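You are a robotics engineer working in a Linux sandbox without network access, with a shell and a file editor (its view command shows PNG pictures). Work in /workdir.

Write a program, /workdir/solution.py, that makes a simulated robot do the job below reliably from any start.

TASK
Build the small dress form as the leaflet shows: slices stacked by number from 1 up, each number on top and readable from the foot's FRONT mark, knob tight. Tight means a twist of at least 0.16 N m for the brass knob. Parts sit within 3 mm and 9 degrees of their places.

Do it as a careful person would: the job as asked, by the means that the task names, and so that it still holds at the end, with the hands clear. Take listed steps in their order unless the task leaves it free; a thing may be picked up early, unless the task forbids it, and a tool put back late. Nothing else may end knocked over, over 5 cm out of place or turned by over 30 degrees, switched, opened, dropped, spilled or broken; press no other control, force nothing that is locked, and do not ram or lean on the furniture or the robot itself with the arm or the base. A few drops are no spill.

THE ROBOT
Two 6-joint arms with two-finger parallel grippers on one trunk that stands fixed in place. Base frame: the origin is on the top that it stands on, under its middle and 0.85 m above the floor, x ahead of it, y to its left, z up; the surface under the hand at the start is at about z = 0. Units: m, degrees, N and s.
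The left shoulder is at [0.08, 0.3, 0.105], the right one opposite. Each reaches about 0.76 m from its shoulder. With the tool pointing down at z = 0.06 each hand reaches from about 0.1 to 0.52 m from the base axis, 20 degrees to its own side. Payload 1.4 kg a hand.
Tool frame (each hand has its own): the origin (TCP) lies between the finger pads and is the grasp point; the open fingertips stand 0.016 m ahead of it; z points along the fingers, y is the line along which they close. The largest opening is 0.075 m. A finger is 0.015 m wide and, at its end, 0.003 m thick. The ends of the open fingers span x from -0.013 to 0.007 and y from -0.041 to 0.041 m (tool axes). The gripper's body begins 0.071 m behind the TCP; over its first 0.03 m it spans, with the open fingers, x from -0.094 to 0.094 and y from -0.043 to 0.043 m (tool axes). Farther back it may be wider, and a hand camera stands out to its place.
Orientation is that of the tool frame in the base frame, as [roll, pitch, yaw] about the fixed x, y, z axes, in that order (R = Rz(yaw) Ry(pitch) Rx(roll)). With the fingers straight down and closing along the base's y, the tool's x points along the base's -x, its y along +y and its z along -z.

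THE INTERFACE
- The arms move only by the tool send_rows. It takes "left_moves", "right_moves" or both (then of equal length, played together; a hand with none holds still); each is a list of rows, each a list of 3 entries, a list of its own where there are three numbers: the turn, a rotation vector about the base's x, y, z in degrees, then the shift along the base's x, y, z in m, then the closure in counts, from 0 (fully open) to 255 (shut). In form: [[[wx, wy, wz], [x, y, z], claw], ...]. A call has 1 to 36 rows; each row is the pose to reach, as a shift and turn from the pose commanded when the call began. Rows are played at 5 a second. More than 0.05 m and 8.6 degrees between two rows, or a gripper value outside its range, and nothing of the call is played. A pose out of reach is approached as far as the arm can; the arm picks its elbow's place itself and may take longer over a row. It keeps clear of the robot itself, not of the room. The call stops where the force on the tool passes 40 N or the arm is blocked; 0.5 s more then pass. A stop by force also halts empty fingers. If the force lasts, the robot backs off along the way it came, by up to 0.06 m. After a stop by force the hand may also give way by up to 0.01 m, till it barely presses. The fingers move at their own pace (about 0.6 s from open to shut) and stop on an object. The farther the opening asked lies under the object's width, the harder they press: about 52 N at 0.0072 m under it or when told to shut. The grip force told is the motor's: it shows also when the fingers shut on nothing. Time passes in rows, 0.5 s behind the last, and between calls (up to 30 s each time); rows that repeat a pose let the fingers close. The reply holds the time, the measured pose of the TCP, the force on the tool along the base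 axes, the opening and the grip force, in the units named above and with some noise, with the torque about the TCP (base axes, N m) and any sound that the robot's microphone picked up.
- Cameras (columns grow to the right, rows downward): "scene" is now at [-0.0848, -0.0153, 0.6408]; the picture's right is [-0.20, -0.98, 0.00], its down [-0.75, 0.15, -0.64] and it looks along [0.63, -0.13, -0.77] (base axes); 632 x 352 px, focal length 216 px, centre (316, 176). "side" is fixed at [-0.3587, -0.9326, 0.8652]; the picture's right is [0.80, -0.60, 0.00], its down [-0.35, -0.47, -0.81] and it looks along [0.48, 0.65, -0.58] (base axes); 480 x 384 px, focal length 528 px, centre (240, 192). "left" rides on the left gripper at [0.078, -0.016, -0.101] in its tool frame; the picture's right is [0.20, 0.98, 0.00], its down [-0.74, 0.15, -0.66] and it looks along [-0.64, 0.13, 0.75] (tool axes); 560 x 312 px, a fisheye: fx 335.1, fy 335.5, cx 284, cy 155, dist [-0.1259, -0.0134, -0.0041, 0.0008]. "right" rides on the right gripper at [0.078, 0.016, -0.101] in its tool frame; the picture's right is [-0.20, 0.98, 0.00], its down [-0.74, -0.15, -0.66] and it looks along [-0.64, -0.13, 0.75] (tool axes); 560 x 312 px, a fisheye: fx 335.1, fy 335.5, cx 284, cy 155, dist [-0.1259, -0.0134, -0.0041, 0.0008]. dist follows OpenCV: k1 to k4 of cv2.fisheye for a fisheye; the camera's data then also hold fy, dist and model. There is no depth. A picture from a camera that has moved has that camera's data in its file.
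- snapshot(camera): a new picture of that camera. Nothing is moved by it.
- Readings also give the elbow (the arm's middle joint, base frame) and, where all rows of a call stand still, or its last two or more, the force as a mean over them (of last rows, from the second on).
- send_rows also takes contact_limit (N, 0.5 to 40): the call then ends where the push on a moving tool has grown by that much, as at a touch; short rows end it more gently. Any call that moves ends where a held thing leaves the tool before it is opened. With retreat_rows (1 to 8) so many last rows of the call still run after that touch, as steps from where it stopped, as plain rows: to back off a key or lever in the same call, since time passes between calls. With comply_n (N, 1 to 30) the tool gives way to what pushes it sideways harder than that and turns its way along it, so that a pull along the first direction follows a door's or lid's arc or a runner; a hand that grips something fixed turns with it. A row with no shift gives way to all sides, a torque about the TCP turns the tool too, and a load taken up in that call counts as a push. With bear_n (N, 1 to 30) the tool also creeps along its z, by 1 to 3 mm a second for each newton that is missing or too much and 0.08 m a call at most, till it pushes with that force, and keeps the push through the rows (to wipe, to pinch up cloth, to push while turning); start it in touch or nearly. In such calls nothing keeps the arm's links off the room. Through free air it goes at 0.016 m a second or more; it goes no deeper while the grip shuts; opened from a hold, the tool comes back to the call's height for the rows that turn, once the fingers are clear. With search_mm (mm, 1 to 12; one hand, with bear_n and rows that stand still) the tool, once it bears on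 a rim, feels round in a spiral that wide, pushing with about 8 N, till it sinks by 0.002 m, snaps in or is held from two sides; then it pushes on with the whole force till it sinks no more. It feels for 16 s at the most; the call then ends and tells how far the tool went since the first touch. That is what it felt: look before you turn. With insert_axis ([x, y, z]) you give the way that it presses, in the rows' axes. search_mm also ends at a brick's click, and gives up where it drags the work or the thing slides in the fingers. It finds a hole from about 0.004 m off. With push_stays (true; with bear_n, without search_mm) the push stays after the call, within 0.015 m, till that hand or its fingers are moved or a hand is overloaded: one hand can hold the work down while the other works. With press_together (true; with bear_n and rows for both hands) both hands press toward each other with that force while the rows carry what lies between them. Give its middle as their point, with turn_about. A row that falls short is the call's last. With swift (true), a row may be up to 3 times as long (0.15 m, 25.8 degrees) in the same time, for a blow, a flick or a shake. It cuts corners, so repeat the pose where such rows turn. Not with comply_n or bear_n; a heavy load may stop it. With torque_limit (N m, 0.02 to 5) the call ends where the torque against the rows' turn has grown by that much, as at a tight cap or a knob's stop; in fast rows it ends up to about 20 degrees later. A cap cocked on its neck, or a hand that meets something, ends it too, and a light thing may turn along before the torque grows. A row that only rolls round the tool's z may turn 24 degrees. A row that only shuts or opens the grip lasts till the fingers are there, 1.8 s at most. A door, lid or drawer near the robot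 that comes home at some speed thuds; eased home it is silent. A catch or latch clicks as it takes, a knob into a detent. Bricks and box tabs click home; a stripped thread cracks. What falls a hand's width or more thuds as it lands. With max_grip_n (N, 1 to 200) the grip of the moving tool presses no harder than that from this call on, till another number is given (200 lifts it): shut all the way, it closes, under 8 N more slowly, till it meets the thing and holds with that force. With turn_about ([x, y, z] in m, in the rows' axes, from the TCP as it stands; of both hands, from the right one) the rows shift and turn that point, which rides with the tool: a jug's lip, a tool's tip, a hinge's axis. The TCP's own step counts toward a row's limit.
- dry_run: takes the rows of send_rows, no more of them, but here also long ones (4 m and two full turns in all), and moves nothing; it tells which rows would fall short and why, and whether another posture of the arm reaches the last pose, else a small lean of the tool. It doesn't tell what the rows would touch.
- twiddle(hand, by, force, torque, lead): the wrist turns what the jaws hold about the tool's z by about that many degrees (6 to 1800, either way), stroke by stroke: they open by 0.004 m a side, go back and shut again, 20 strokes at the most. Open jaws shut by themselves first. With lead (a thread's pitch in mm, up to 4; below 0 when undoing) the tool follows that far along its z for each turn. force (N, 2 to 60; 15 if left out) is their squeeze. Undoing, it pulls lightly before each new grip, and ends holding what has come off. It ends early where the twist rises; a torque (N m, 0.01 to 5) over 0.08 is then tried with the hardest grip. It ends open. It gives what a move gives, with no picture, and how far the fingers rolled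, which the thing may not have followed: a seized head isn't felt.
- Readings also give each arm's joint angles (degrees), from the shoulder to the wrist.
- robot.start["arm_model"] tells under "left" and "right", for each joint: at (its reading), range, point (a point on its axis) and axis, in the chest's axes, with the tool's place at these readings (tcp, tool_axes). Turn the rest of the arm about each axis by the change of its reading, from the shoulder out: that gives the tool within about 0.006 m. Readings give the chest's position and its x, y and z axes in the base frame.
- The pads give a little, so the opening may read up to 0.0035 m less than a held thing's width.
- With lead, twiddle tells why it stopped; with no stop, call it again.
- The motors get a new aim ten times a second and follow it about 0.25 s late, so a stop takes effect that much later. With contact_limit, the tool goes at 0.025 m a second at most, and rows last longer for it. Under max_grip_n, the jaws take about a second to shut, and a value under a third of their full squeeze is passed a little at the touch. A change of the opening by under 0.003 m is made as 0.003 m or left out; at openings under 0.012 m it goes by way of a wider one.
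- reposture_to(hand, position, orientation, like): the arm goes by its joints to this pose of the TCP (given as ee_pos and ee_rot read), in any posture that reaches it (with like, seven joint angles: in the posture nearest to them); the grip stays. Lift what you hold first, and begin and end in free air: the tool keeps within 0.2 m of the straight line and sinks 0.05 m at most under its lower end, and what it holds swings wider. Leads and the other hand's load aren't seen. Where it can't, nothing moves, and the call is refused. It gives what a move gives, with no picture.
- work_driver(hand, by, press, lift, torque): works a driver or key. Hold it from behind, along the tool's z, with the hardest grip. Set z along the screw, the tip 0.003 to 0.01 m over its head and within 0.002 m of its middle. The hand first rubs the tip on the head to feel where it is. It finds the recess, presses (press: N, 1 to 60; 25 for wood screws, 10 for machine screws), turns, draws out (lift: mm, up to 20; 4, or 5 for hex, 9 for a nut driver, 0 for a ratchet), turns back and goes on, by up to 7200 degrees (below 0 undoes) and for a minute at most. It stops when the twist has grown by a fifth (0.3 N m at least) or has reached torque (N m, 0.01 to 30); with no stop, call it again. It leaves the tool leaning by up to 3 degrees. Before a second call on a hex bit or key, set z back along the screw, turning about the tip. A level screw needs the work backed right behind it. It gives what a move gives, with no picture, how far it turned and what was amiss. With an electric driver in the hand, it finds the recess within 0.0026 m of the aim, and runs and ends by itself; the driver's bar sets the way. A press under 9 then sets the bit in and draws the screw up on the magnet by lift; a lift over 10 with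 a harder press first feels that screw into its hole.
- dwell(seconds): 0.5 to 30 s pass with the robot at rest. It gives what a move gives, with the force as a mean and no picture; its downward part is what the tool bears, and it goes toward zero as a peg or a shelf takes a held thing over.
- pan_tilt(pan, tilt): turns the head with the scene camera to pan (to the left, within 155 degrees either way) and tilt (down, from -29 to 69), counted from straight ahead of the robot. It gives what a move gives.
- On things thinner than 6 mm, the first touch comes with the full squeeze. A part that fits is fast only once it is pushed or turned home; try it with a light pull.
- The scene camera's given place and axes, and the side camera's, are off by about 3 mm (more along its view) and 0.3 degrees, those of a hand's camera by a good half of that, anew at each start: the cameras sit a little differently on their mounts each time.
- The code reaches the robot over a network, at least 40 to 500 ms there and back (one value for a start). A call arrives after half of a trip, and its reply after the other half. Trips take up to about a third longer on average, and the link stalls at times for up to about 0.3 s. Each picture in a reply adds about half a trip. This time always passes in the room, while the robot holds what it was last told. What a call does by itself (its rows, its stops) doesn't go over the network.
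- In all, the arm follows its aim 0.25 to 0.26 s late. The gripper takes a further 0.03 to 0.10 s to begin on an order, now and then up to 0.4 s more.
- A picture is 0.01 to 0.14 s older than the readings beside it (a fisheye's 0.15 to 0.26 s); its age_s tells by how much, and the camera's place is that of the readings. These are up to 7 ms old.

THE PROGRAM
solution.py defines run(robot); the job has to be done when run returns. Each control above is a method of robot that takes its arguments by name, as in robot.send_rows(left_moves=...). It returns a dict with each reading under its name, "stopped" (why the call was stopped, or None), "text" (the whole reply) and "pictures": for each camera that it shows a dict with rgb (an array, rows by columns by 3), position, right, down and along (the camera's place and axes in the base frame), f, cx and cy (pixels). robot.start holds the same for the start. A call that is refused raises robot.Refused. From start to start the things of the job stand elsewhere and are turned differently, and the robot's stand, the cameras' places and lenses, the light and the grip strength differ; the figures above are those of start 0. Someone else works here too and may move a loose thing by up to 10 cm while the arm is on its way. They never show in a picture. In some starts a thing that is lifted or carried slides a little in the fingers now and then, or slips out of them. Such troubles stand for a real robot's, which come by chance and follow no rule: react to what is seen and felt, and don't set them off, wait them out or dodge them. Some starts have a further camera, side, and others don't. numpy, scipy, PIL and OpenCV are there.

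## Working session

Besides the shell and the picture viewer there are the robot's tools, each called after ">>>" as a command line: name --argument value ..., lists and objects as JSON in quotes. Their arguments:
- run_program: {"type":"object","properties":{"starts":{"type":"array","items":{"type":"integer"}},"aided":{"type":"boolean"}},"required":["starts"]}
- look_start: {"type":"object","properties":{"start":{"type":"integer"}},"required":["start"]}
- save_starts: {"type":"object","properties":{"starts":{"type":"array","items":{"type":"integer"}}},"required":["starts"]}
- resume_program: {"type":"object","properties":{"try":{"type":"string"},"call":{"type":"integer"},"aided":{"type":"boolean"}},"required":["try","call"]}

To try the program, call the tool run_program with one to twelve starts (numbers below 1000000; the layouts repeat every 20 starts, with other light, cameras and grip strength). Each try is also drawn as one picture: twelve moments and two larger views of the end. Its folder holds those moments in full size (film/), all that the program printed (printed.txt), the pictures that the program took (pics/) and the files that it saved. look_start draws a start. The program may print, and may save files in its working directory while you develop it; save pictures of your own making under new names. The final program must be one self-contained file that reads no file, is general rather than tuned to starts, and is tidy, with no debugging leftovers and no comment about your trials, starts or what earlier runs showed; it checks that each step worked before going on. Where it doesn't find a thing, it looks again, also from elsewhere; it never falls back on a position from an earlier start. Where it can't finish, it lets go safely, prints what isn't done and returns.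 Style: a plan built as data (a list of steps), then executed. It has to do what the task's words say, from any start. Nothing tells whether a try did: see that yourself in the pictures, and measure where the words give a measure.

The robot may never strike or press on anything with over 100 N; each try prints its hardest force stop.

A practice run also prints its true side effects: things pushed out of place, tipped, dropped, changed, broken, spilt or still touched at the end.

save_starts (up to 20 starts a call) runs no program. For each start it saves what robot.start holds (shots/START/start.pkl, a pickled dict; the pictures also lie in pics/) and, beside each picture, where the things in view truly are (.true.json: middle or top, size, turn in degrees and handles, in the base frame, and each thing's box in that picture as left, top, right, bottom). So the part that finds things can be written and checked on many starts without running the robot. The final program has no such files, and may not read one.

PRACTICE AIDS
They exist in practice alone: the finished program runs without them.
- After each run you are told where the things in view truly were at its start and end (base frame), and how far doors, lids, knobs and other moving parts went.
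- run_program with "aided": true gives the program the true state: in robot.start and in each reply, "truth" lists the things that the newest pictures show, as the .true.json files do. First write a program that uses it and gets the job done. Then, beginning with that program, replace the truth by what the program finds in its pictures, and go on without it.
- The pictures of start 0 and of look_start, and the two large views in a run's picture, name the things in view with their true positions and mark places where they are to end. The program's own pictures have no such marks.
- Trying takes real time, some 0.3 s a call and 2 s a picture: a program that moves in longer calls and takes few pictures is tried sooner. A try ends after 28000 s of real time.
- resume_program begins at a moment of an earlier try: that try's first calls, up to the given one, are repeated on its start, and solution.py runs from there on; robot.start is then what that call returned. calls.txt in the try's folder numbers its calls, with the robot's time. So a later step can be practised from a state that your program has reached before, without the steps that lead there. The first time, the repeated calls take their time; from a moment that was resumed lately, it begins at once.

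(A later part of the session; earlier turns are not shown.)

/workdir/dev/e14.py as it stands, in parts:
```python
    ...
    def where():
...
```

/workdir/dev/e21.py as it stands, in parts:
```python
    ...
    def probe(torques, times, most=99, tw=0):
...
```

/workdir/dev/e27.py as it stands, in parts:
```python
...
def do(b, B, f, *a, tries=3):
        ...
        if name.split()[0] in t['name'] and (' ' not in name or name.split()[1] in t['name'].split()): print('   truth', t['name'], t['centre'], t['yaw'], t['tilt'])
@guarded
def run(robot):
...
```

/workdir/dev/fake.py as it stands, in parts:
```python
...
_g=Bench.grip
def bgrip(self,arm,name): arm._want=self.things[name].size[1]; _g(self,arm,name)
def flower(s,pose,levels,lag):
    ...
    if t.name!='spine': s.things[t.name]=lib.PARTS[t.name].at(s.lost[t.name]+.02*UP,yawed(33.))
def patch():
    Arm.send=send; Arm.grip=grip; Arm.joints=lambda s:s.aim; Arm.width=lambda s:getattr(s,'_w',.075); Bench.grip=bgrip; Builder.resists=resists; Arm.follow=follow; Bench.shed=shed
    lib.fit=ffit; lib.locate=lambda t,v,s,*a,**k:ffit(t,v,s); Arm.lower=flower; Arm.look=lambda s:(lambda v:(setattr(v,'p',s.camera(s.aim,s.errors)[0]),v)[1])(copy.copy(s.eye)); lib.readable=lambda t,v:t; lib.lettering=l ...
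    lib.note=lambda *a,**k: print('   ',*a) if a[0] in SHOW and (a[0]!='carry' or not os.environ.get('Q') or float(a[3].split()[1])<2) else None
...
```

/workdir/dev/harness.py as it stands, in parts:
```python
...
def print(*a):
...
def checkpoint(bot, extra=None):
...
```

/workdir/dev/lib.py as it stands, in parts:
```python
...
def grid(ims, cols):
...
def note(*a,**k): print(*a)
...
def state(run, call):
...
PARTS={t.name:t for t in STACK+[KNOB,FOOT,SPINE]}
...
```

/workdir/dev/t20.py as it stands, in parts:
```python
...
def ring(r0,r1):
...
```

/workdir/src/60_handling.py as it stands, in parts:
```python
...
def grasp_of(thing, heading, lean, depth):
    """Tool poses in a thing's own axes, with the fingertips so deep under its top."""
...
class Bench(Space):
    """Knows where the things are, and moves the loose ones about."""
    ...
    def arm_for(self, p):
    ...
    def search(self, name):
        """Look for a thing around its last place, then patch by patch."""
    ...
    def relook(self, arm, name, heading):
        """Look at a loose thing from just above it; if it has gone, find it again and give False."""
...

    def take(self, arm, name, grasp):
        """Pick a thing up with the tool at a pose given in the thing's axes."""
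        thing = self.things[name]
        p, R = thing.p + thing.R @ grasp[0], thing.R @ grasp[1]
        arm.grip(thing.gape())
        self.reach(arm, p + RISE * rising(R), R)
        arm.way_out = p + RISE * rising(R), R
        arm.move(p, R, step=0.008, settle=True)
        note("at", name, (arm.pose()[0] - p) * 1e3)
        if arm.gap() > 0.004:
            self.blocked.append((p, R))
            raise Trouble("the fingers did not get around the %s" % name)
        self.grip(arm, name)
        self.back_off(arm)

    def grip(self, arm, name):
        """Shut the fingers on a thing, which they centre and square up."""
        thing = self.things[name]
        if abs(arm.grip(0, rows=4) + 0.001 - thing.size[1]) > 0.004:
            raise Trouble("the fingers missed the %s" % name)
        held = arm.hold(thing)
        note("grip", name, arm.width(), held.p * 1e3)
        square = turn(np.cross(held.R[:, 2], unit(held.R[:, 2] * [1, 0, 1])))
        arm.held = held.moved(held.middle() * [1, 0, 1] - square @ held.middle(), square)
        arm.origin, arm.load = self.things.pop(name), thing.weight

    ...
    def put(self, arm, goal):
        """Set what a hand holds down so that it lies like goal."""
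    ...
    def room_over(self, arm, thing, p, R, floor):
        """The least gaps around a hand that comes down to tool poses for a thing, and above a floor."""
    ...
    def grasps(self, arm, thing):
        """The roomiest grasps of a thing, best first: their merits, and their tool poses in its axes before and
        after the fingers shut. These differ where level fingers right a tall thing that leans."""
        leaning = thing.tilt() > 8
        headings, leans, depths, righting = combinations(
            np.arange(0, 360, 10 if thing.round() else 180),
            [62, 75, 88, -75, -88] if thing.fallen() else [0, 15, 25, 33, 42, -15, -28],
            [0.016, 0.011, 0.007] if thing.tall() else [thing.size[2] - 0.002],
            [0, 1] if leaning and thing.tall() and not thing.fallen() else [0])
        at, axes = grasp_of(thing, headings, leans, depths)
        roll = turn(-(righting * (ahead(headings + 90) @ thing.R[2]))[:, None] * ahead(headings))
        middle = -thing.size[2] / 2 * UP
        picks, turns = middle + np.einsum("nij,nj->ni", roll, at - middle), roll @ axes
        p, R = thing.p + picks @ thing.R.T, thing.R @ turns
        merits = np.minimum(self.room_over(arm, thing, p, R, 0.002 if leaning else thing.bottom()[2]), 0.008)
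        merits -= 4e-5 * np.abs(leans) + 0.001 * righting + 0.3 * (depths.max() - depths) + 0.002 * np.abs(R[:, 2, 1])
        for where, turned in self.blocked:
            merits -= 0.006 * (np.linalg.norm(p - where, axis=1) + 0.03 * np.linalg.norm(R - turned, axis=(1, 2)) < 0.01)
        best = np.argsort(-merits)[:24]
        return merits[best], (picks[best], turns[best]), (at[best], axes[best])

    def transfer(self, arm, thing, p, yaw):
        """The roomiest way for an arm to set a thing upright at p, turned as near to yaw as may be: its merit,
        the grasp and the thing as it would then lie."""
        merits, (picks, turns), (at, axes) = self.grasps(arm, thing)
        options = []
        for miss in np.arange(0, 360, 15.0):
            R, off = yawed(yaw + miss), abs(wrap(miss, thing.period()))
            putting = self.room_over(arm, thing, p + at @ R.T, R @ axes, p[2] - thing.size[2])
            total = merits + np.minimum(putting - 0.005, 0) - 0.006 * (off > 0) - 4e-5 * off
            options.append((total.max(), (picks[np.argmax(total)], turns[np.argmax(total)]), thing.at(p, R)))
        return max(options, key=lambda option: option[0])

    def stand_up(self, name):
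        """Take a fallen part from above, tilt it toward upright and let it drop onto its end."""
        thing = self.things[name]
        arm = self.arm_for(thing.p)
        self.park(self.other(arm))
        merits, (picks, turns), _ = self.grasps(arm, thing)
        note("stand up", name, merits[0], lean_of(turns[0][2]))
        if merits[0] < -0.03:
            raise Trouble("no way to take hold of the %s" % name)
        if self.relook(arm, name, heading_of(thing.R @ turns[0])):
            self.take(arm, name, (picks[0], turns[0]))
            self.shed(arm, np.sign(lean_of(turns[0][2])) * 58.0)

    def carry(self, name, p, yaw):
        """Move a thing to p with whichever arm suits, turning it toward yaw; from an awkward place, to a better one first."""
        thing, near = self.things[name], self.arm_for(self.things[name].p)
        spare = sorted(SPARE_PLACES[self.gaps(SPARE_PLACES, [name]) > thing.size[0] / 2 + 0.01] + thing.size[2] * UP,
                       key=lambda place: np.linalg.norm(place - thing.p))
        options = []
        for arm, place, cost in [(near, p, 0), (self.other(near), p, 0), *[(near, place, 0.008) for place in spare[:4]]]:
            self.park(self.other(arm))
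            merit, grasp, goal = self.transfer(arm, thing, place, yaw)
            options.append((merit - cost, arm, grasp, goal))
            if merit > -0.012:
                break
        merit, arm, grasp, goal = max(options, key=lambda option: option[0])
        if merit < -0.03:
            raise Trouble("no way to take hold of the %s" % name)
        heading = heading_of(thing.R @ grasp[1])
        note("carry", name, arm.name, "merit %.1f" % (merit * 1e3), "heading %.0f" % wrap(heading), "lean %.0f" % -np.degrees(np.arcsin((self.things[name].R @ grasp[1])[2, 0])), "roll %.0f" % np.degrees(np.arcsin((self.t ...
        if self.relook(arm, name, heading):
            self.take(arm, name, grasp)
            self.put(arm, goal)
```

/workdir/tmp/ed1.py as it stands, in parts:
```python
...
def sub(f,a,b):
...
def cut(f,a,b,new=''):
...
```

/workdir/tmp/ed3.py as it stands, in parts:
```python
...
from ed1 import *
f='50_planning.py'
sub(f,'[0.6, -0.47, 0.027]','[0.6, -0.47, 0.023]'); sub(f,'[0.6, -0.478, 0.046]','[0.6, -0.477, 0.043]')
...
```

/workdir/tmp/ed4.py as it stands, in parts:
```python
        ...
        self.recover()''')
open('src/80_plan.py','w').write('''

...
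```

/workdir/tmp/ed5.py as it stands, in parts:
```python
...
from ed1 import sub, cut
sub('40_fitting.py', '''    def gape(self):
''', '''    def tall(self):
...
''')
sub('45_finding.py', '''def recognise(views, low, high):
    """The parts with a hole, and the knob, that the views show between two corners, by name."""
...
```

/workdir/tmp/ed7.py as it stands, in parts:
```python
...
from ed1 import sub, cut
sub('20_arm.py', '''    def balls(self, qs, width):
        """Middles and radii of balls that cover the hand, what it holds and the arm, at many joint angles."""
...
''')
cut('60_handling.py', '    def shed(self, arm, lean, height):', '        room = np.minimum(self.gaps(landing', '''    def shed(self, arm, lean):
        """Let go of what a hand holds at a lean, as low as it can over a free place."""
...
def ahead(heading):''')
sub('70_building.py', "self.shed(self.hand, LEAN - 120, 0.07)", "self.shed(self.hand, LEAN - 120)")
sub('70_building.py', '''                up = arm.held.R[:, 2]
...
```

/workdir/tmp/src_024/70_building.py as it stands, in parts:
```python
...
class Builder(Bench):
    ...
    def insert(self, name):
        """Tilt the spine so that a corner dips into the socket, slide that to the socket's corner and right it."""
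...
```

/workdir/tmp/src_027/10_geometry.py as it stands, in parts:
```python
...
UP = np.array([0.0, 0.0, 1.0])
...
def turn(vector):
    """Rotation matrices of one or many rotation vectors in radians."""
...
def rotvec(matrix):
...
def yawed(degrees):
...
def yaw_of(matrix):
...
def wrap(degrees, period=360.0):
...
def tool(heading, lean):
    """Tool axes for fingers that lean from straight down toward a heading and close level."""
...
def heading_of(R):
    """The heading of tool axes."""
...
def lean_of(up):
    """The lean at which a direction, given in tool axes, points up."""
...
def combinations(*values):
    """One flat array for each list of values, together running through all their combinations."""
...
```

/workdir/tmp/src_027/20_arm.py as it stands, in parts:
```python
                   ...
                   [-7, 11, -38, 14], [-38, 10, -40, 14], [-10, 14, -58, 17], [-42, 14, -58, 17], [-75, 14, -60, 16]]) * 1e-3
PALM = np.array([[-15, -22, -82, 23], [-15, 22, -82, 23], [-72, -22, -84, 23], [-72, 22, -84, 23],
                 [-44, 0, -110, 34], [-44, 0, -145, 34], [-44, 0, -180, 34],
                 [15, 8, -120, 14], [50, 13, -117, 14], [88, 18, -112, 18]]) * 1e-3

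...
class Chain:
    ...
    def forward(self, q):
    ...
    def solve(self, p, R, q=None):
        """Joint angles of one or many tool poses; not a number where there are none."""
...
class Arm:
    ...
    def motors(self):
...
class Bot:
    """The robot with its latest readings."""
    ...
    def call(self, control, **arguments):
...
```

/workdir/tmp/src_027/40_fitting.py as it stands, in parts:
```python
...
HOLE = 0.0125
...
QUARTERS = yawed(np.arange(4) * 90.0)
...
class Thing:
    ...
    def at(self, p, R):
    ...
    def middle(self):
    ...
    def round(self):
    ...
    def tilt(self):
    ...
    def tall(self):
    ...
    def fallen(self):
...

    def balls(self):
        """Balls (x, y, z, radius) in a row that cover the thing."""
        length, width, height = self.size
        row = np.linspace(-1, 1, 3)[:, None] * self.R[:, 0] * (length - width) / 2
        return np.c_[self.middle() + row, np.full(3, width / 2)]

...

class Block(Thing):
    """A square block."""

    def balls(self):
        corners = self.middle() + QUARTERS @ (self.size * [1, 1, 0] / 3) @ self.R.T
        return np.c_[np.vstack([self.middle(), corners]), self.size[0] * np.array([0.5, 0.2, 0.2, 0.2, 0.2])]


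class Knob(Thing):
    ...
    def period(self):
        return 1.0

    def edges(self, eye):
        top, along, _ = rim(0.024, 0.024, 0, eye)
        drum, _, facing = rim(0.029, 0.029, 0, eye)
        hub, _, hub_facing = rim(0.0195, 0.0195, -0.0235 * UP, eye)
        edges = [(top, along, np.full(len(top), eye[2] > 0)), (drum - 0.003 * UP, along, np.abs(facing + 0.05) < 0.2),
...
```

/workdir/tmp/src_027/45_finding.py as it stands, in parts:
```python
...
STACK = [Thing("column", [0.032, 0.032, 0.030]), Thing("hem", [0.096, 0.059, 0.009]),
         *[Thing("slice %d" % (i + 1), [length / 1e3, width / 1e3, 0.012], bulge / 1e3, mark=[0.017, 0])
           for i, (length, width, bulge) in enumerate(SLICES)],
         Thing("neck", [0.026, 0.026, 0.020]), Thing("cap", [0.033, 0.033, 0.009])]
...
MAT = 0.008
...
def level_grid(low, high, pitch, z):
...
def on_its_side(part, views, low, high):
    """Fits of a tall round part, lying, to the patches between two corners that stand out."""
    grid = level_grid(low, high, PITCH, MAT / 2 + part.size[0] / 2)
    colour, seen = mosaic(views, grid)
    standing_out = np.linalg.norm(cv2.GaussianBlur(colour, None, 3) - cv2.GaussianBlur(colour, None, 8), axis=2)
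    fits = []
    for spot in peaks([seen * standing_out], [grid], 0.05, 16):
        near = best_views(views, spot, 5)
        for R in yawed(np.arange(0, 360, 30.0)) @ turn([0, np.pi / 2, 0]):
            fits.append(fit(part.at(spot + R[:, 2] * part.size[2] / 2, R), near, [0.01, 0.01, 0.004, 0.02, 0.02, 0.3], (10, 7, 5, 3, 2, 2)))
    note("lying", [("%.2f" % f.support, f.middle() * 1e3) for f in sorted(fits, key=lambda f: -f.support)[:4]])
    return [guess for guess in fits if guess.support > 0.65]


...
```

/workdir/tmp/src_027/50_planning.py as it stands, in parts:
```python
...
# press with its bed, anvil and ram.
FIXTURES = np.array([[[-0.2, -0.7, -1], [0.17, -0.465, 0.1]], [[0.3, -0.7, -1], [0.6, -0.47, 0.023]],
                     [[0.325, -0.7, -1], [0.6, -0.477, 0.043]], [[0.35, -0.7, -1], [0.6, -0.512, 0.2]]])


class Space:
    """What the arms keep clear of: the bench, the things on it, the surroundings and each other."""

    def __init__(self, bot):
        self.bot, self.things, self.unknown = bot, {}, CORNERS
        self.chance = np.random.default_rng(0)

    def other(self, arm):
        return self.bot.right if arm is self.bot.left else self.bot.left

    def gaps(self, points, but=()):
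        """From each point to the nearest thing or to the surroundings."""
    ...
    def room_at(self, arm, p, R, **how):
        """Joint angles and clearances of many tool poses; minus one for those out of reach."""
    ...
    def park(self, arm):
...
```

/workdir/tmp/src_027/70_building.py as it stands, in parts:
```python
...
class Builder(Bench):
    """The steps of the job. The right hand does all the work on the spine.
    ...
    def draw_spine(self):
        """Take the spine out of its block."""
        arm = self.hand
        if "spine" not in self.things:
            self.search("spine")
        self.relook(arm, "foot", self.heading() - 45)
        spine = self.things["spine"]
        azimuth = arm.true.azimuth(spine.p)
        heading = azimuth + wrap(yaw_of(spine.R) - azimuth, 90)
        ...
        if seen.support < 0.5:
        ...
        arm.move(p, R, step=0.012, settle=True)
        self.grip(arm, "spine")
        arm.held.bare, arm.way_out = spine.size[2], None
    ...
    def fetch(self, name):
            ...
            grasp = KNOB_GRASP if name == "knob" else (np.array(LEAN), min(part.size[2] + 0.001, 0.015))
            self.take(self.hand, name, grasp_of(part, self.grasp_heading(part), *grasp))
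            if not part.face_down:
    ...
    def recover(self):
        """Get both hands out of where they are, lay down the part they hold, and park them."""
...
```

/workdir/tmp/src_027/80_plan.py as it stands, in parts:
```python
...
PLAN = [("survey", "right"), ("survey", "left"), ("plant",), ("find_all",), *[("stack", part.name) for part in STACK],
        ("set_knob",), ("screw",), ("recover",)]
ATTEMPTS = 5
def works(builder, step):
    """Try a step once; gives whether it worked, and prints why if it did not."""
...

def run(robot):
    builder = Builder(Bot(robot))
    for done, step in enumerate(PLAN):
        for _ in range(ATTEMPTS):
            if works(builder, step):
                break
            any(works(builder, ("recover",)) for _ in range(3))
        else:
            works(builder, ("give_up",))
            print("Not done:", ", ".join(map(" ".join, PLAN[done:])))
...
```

```bash
cd /workdir; cat > tmp/ed8.py <<'EOF'
import sys; sys.path.insert(0,'dev')
from ed1 import sub, cut
sub('20_arm.py', '''[-72, 22, -84, 23],
''', '''[-72, 22, -84, 23],
                 [-82, -31, -83, 13], [-82, 31, -83, 13],
''')
sub('40_fitting.py', '''    def balls(self):
        """Balls (x, y, z, radius) in a row that cover the thing."""''', '''    def ways_to_grasp(self):
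        """The headings, leans and depths, in its own axes, at which the fingers may take the thing."""
        return (np.arange(0, 360, 10 if self.round() else 180),
                [58, 72, 88, -72, -88] if self.fallen() else [0, 15, 25, 33, 42, -15, -28],
                [0.016, 0.011, 0.007] if self.tall() else [self.size[2] - 0.002])

    def walls(self):
        """The four walls around a round thing's hole."""
        wall = Wall(self.name, [HOLE, (self.size[1] - HOLE) / 2, self.size[2]])
        return [wall.at(self.p + R[:, 1] * (HOLE + wall.size[1]) / 2, R) for R in self.R @ QUARTERS]

    def balls(self):
        """Balls (x, y, z, radius) in a row that cover the thing."""''')
sub('40_fitting.py', '''class Block(Thing):''', '''class Wall(Thing):
    """One side of a ring, for a pinch with the corner of one fingertip in the hole."""

    def gape(self):
        return self.size[1] + 0.009

    def ways_to_grasp(self):
        return [0, 180], [42, 47], [0.0055]


class Block(Thing):''')
sub('45_finding.py', "    return [guess for guess in fits if guess.support > 0.65]",
    "    return [guess for guess in fits if guess.support > 0.65 and abs(guess.middle()[2] - grid[0, 0, 2]) < MAT]")
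cut('50_planning.py', 'FIXTURES = np.array', '\n\n\nclass Space', '''FIXTURES = np.array([[[-0.2, -0.7, -1], [0.17, -0.465, 0.1]], [[0.3, -0.7, -1], [0.6, -0.47, 0.023]],
                     [[0.325, -0.7, -1], [0.435, -0.477, 0.043]], [[0.35, -0.7, -1], [0.6, -0.508, 0.2]]])''')
cut('60_handling.py', "        headings, leans, depths, righting = combinations(", "        at, axes = grasp_of(thing, headings", '''        headings, leans, depths, righting = combinations(*thing.ways_to_grasp(), range(1 + (leaning and thing.tall() and not thing.fallen())))
        depths = np.where(righting, depths.max(), depths)
''')
sub('60_handling.py', "merits -= 4e-5 * np.abs(leans) + 0.001 * righting + 0.3 * (depths.max() - depths) + 0.002 * np.abs(R[:, 2, 1])",
 "merits -= (2e-4 if thing.fallen() else 4e-5) * (np.abs(leans) - np.abs(leans).min())\n        merits -= 0.001 * righting + 0.3 * (depths.max() - depths) + 0.002 * np.abs(R[:, 2, 1])")
sub('60_handling.py', '''    def take(self, arm, name, grasp):
        """Pick a thing up with the tool at a pose given in the thing's axes."""
        thing = self.things[name]
''', '''    def take(self, arm, thing, grasp):
        """Pick a thing up with the tool at a pose given in the thing's axes."""
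''')
sub('60_handling.py', 'note("at", name,', 'note("at", thing.name,')
sub('60_handling.py', '''the fingers did not get around the %s" % name)
        self.grip(arm, name)''', '''the fingers did not get around the %s" % thing.name)
        self.grip(arm, thing)''')
sub('60_handling.py', '''    def grip(self, arm, name):
        """Shut the fingers on a thing, which they centre and square up."""
        thing = self.things[name]
''', '''    def grip(self, arm, thing):
        """Shut the fingers on a thing, which they centre and square up."""
''')
sub('60_handling.py', 'the fingers missed the %s" % name)', 'the fingers missed the %s" % thing.name)')
sub('60_handling.py', 'note("grip", name,', 'note("grip", thing.name,')
sub('60_handling.py', 'self.things.pop(name), thing.weight', 'self.things.pop(thing.name), thing.weight')
sub('60_handling.py', 'self.take(arm, name, (picks[0], turns[0]))', 'self.take(arm, self.things[name], (picks[0], turns[0]))')
sub('60_handling.py', 'self.take(arm, name, grasp)', 'self.take(arm, self.things[name], grasp)')
sub('70_building.py', 'self.grip(arm, "spine")', 'self.grip(arm, self.things["spine"])')
sub('70_building.py', 'self.take(self.hand, name, grasp_of', 'self.take(self.hand, part, grasp_of')
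sub('60_handling.py', '''    def carry(self, name, p, yaw):''', '''    def hemmed_in(self, thing):
        """Whether a ring stands where the fingers have no room around it."""
        if not thing.round() or thing.name == "knob" or thing.tilt() > 8:
            return False
        arm = self.arm_for(thing.p)
        self.park(self.other(arm))
        return self.grasps(arm, thing)[0][0] < 0 or any(np.linalg.norm(p - thing.p) < 0.025 for p, _ in self.blocked)

    def pull_out(self, name, place):
        """Take a ring by its wall and set it down at a place."""
        arm, walls = self.arm_for(self.things[name].p), self.things[name].walls()
        options = [self.transfer(arm, wall, place, yaw_of(wall.R)) for wall in walls]
        side = np.argmax([merit for merit, _, _ in options])
        merit, grasp, goal = options[side]
        note("pull out", name, [round(o[0] * 1e3, 1) for o in options], wrap(heading_of(walls[side].R @ grasp[1])))
        if self.relook(arm, name, heading_of(walls[side].R @ grasp[1])):
            self.take(arm, self.things[name].walls()[side], grasp)
            self.put(arm, goal)
            self.search(name)

    def carry(self, name, p, yaw):''')
sub('60_handling.py', '''        options = []
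        for arm, place, cost in''', '''        if spare and self.hemmed_in(thing):
            return self.pull_out(name, spare[0])
        options = []
        for arm, place, cost in''')
EOF
python tmp/ed8.py
python - <<'EOF'
s=open('/workdir/dev/fake.py').read()
s=s.replace("def bgrip(self,arm,name): arm._want=self.things[name].size[1]; _g(self,arm,name)","def bgrip(self,arm,t): arm._want=t.size[1]; _g(self,arm,t)")
s=s.replace('SHOW=(','SHOW=("pull out",')
s=s.replace("def patch():\n","def fsearch(s,n):\n    t=s.things[n]; s.things[n]=lib.PARTS[n].at(t.p,t.R)\ndef patch():\n    Bench.search=fsearch\n")
open('/workdir/dev/fake.py','w').write(s)
EOF
cat > dev/y5.py <<'EOF'
# grasp merits of the parts in saved states
from lib import *
for run in sys.argv[1:]:
    c=sorted(int(f[-8:-4]) for f in glob.glob('runs/%s/state*.pkl'%run))[0]; b,B=state(run,c)
    for a in b.arms:
        a.aim=a.true.solve(np.array([0.27, 0.3 * a.side, 0.17]), tool(0.0, 10.0))
    if run.endswith('127'):
        R=turn(np.radians(26)*np.array([.18,.98,0]))@yawed(25.); B.things['column']=STACK[0].at(np.array([.438,-.447,.02])+.015*R[:,2],R)
    for n,t in B.things.items():
        if n in ('foot','spine','block'): continue
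        a=B.arm_for(t.p); m,(P,T),(_,T2)=B.grasps(a,t)
        if m[0]<.002 or t.tilt()>8:
            R=t.R@T[0]; print(run,n,(t.p*1e3).round(),'tilt %.0f'%t.tilt(),'merit %.1f'%(m[0]*1e3),'heading %.0f lean %.0f roll %.0f'%(wrap(heading_of(R)),lean_of(R[2]),np.degrees(R[2,1])),(P[0]*1e3).round(), [round(B.grasps(a,w)[0][0]*1e3,1) for w in t.walls()] if t.round() else '')
EOF
python dev/y5.py 027_start{144,131,136,127,149,138,143,122,126,137,135,121} | sed 's/np.float64//g'
```

```text
027_start144 neck [ 349. -456.   28.] tilt 1 merit -4.6 heading -115 lean 42 roll 0 [ 1.  5. 10.] [(6.1), (3.8), (-6.2), (-3.2)]
027_start131 neck [ 352. -455.   28.] tilt 0 merit -3.5 heading -110 lean 33 roll -0 [1. 4. 6.] [(7.7), (4.3), (-7.9), (-3.3)]
027_start136 slice 5 [ 201. -325.   22.] tilt 0 merit 1.7 heading 1 lean -28 roll 0 [4. 0. 7.] 
027_start136 column [ 344. -452.   38.] tilt 0 merit 0.1 heading -109 lean 33 roll -0 [2. 4. 6.] [(8.0), (8.0), (-4.3), (-2.5)]
027_start136 neck [ 442. -230.   22.] tilt 37 merit 5.8 heading 106 lean -17 roll 3 [-7.  3. -0.] [(-27.7), (-21.2), (-30.5), (-36.5)]
027_start127 column [ 444. -448.   33.] tilt 26 merit -6.4 heading -76 lean 31 roll -1 [-5.  6. -1.] [(1.3), (1.2), (-17.3), (-0.2)]
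027_start138 neck [ 333. -448.   28.] tilt 1 merit 2.0 heading 103 lean -29 roll -0 [-2.  3.  1.] [(8.0), (8.0), (3.8), (2.3)]
027_start138 column [ 445. -284.   33.] tilt 24 merit 6.4 heading 118 lean -3 roll 1 [-6.  0.  0.] [(7.6), (7.0), (7.6), (-8.7)]
027_start143 cap [ 437. -283.   16.] tilt 20 merit 6.3 heading 1 lean 22 roll 1 [-5.  1. 10.] [(7.8), (-1000.7), (7.8), (-1000.7)]
027_start122 cap [ 437. -281.   16.] tilt 24 merit 1.6 heading -3 lean 18 roll -1 [-2.  5. 10.] [(-44.0), (7.5), (-1000.8), (3.9)]
027_start121 slice 6 [200. 265.  22.] tilt 0 merit -0.7 heading -13 lean -28 roll -0 [4. 0. 7.] 
```

```bash
cd /workdir; cat > dev/y6.py <<'EOF'
from lib import *
import lib
run='027_start127'; b,B=state(run,196); a=b.right; b.left.aim=b.left.true.solve(np.array([0.27, 0.3, 0.17]), tool(0.0, 10.0)); a.held=None
B.things.pop('knob')
R=turn(np.radians(26)*np.array([.18,.98,0]))@yawed(25.); t=B.things['column']=STACK[0].at(np.array([.438,-.447,.02])+.015*R[:,2],R)
print(B.things['block'].p, [(n,x.p.round(3)) for n,x in B.things.items() if np.linalg.norm(x.p-t.p)<.12])
for g in (.0565,.05,.044):
    H,L,D=combinations(np.arange(0,360,10),[0,15,25,33,42,55,-15,-28],[.016,.011,.007])
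    at,ax=grasp_of(t,H,L,D); p,RR=t.p+at@t.R.T,t.R@ax
    t.gape=lambda:g
    m=B.room_over(a,t,p,RR,.002)
    for d in (.016,.011,.007):
        i=np.flatnonzero(D==d); i=i[np.argsort(-m[i])[:2]]
        print(g,d,[('%.1f'%(m[k]*1e3),int(wrap(heading_of(RR[k]))),int(lean_of(RR[k][2])),int(np.degrees(RR[k][2,1])),L[k]) for k in i])
for w in t.walls():
    m,(P,T),_=B.grasps(a,w); RR=w.R@T[0]; print('wall %.1f'%(m[0]*1e3),int(wrap(heading_of(RR))),int(lean_of(RR[2])),int(np.degrees(RR[2,1])))
EOF
python dev/y6.py | sed 's/np.float64//g'; grep -h "column" runs/0{17,18,19,20,21,22,23,24,25}_start{7,107,127,138,118}/out.txt 2>/dev/null | grep "carry\| at \|grip\|TROUBLE" | cut -c1-130 | head -20
```

```text
[ 0.39 -0.43  0.05] [('block', array([ 0.39, -0.43,  0.05])), ('column', array([ 0.44, -0.45,  0.03]))]
0.0565 0.016 [('-1.4', -32, 33, -14, (55.0)), ('-4.1', -26, 31, -10, (55.0))]
0.0565 0.011 [('-3.5', -32, 33, -14, (55.0)), ('-4.5', -26, 31, -10, (55.0))]
0.0565 0.007 [('-3.3', -13, 29, -2, (55.0)), ('-4.6', -26, 31, -10, (55.0))]
0.05 0.016 [('-1.4', -32, 33, -14, (55.0)), ('-1.4', -26, 31, -10, (55.0))]
0.05 0.011 [('-1.8', -26, 31, -10, (55.0)), ('-2.2', -19, 29, -6, (55.0))]
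0.05 0.007 [('-2.0', -26, 31, -10, (55.0)), ('-2.3', -19, 29, -6, (55.0))]
0.044 0.016 [('1.1', -26, 31, -10, (55.0)), ('-0.6', -19, 29, -6, (55.0))]
0.044 0.011 [('0.7', -26, 31, -10, (55.0)), ('0.5', -19, 29, -6, (55.0))]
0.044 0.007 [('0.8', -26, 31, -10, (55.0)), ('0.6', -19, 29, -6, (55.0))]
wall 1.3 27 21 1
wall 1.2 -66 32 -1
wall -17.3 27 21 1
wall -0.2 -66 32 -1
#184 carry column right merit -10.1 heading -87 lean 37 roll -1 to yaw -87
#191 at column [ 5.43 -2.31  5.86]
TROUBLE #191 the fingers did not get around the column
#197 carry column right merit -9.5 heading -84 lean 37 roll -1 to yaw -87
#203 at column [ 4.89 -1.86  6.16]
TROUBLE #203 the fingers did not get around the column
#160 carry column right merit 6.4 heading 122 lean -2 roll 1 to yaw -88
#166 at column [0.11 0.3  2.99]
#167 grip column 0.0308 [ 1.29 -3.86  5.81]
#181 at column [-1.25 -1.45 -0.15]
#182 grip column 0.0308 [-4.72 -1.49  6.35]
#236 carry column right merit -9.2 heading -84 lean 39 roll -1 to yaw -177
TROUBLE #360 the column was not found
TROUBLE #487 the column was not found
TROUBLE #612 the column was not found
#648 carry column right merit -1.2 heading -16 lean 42 roll 0 to yaw -177
#656 at column [-0.56  0.05 -0.28]
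#657 grip column 0.031 [-4.24 -0.14  4.21]
#671 at column [-0.31 -0.21  0.27]
#672 grip column 0.0308 [-3.81 -0.85  5.58]
```

```bash
cd /workdir; cat >> dev/y6.py <<'EOF'
print('----')
t.gape=lambda:.046
for D in (.011,.007):
  for L in (15,25,33,42,55):
    H=np.arange(-60,31,10.); at,ax=grasp_of(t,H,L+0*H,D+0*H); p,RR=t.p+at@t.R.T,t.R@ax
    print(D,L,np.maximum(B.room_over(a,t,p,RR,.002)*1e3,-99).round(),np.maximum(B.room_at(a,p,RR,floor=-1,width=.046,but=['column'])[1]*1e3,-99).round())
print(wrap(heading_of(RR)).round())
H=np.array([-10.]); at,ax=grasp_of(t,H,42+0*H,.007+0*H); p,RR=t.p+at@t.R.T,t.R@ax; q=a.true.solve(p,RR); C,r=a.balls(q,.046); g=B.gaps(C,['column'])[0]-r
for i in np.argsort(g)[:5]: print(i,(C[0,i]*1e3).round(),r[i],g[i]*1e3)
EOF
python dev/y6.py | sed -n '/----/,$p'
```

```text
----
0.011 15 [-99. -99. -99. -99. -99. -99. -99. -99. -99. -99.] [-99. -99. -99. -99. -99. -99. -99. -99. -99. -99.]
0.011 25 [-70. -64. -60. -58. -58. -99. -99. -99. -99. -99.] [-65. -62. -59. -58. -58. -58. -59. -61. -99. -99.]
0.011 33 [-50. -41. -36. -33. -32. -37. -44. -99. -99. -99.] [-44. -39. -35. -33. -32. -37. -44. -53. -62. -99.]
0.011 42 [-25. -14.  -6.  -7. -20. -30. -39. -50. -99. -99.] [-19. -11.  -6.  -7. -20. -30. -39. -50. -63. -99.]
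0.011 55 [ -0.  -0.  -4.  -5. -16. -27. -45. -66. -99. -99.] [ -0.  -0.  -4.  -5. -16. -27. -39. -55. -74. -99.]
0.007 15 [-99. -99. -99. -99. -99. -99. -99. -99. -99. -99.] [-99. -99. -99. -99. -99. -99. -99. -99. -99. -99.]
0.007 25 [-72. -66. -62. -60. -99. -99. -99. -99. -99. -99.] [-66. -63. -61. -60. -59. -60. -61. -63. -99. -99.]
0.007 33 [-51. -43. -37. -35. -34. -37. -42. -99. -99. -99.] [-46. -41. -37. -35. -34. -35. -41. -49. -99. -99.]
0.007 42 [-26. -15.  -8.  -4. -17. -26. -35. -47. -99. -99.] [-21. -13.  -7.  -4. -17. -26. -35. -47. -60. -99.]
0.007 55 [ -0.  -0.  -2.  -3. -13. -23. -45. -66. -99. -99.] [ -0.  -0.  -2.  -3. -13. -23. -36. -52. -71. -99.]
[-27. -20. -13.  -7.  -0.   6.  13.  19.  26.  32.]
34 [ 498. -513.  222.] 0.048 -26.07068821210158
19 [ 446. -498.   94.] 0.017 -7.4297075538063275
29 [ 446. -479.  193.] 0.034 -4.944833185996783
22 [ 441. -489.  121.] 0.023 -4.126522164588399
20 [ 476. -494.  104.] 0.017 -2.5748674173266957
```

```bash
cd /workdir; cat > tmp/ed9.py <<'EOF'
import sys; sys.path.insert(0,'dev')
from ed1 import sub, cut
cut('60_handling.py', '    def hemmed_in(self, thing):', '    def carry(', '''    def pulls_out(self, arm, name, place):
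        """If a ring is hemmed in, take it by its wall and set it down at a place; gives whether it was."""
        thing = self.things[name]
        self.park(self.other(arm))
        plain = self.grasps(arm, thing)[0][0]
        if plain > 0.0025 or not thing.walls():
            return False
        options = [self.transfer(arm, wall, place, yaw_of(wall.R)) for wall in thing.walls()]
        side = np.argmax([merit for merit, _, _ in options])
        merit, grasp, goal = options[side]
        if merit < plain + 0.003:
            return False
        note("pull out", name, "plain %.1f" % (plain * 1e3), [float(round(o[0] * 1e3, 1)) for o in options], wrap(heading_of(thing.walls()[side].R @ grasp[1])))
        if self.relook(arm, name, heading_of(thing.walls()[side].R @ grasp[1])):
            self.take(arm, self.things[name].walls()[side], grasp)
            self.put(arm, goal)
            self.search(name)
        return True

''')
sub('60_handling.py', '''        if spare and self.hemmed_in(thing):
            return self.pull_out(name, spare[0])
''', '''        if spare and self.pulls_out(near, name, spare[0]):
            return
''')
sub('40_fitting.py', '''        """The four walls around a round thing's hole."""''', '''        """The four walls around the hole, if the thing is a ring."""''')
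sub('40_fitting.py', "for R in self.R @ QUARTERS]\n\n    def balls", "for R in self.R @ QUARTERS if self.round()]\n\n    def balls")
sub('40_fitting.py', '''        return 1.0

''', '''        return 1.0

    def walls(self):
        return []

''')
sub('80_plan.py', '''def run(robot):
    builder = Builder(Bot(robot))
    for done, step in enumerate(PLAN):
        for _ in range(ATTEMPTS):
            if works(builder, step):
                break
            any(works(builder, ("recover",)) for _ in range(3))
        else:
''', '''def achieves(builder, step):
    """Try a step until it works, getting both hands free between the attempts."""
    for _ in range(ATTEMPTS):
        if works(builder, step):
            return True
        if not any(works(builder, ("recover",)) for _ in range(ATTEMPTS)):
            break
    return False


def run(robot):
    builder = Builder(Bot(robot))
    for done, step in enumerate(PLAN):
        if not achieves(builder, step):
''')
EOF
python tmp/ed9.py
python - <<'EOF'
s=open('/workdir/dev/e27.py').read()
i=s.index('@guarded')
s=s[:i]+'''def probe(b):
    arm = b.right; rng = np.random.default_rng(int(abs(b.reading['right_ee_pos'][0]) * 1e6 + abs(b.reading['left_ee_pos'][2]) * 1e5)); out = []; t0 = time.time()
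    q0 = arm.motors(); p0, R0 = arm.model.forward(q0)
    while len(out) < 450:
        q = rng.uniform([-60, -60, 110, -80, 20, -110], [150, 50, 170, 80, 160, 110])
        C, r = arm.balls(q[None], .075)
        if (C[0, :, 2] - r).min() < 0: continue
        qs = np.linspace(q0, q, 31)[1:]
        moves = [[np.degrees(rotvec(R @ R0.T)).tolist(), (p - p0).tolist(), 0] for p, R in map(arm.model.forward, qs)]
        try: r = b.robot.dry_run(right_moves=moves); out.append((qs, r['text']))
        except Exception as e: out.append((qs, 'REFUSED %s' % e))
    pickle.dump(out, open('probe.pkl', 'wb'))
@guarded
def run(robot):
    b = Bot(robot); B = Builder(b)
    if abs(robot.start['truth'][2]['yaw'] + 90) < 1: return probe(b)
    for step in PLAN[:4]:
        if not do(b, B, getattr(B, step[0]), *step[1:]): return
    checkpoint(b, (B, 4))
    for name in ('column', 'neck', 'cap'):
        t = B.things[name]; m = B.grasps(B.arm_for(t.p), t)[0][0]; print(name, m)
        if m < .0025:
            def pull(name):
                P = level_grid([.2, -.34], [.4, -.08], .02, MAT).reshape(-1, 3); t = B.things[name]
                B.carry(name, P[np.argmax(B.gaps(P, [name]))] + t.size[2] * UP, 0.)
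            do(b, B, pull, name); b.call('snapshot', camera='scene')
    B.recover(); b.call('snapshot', camera='scene'); print('DONE', b.reading['time'])
'''
open('/workdir/dev/e28.py','w').write(s)
EOF
dev/build.sh "" "" e28; rm -rf tmp/src_028; cp -r src tmp/src_028; Q=1 timeout 300 python dev/fake.py 017_start107 | cut -c1-150
```

```text
017_start107
    pull out column plain -4.2 [1.8, 6.1, -14.5, 6.6] -66.27724878182715
    carry slice 2 right merit -4.8 heading -90 lean 33 roll 0 to yaw 48
    steady [-0.74  2.68  5.29  6.74  5.29  3.68  0.3 ]
  cpu 82.40408492088318 sim 2378.0
```

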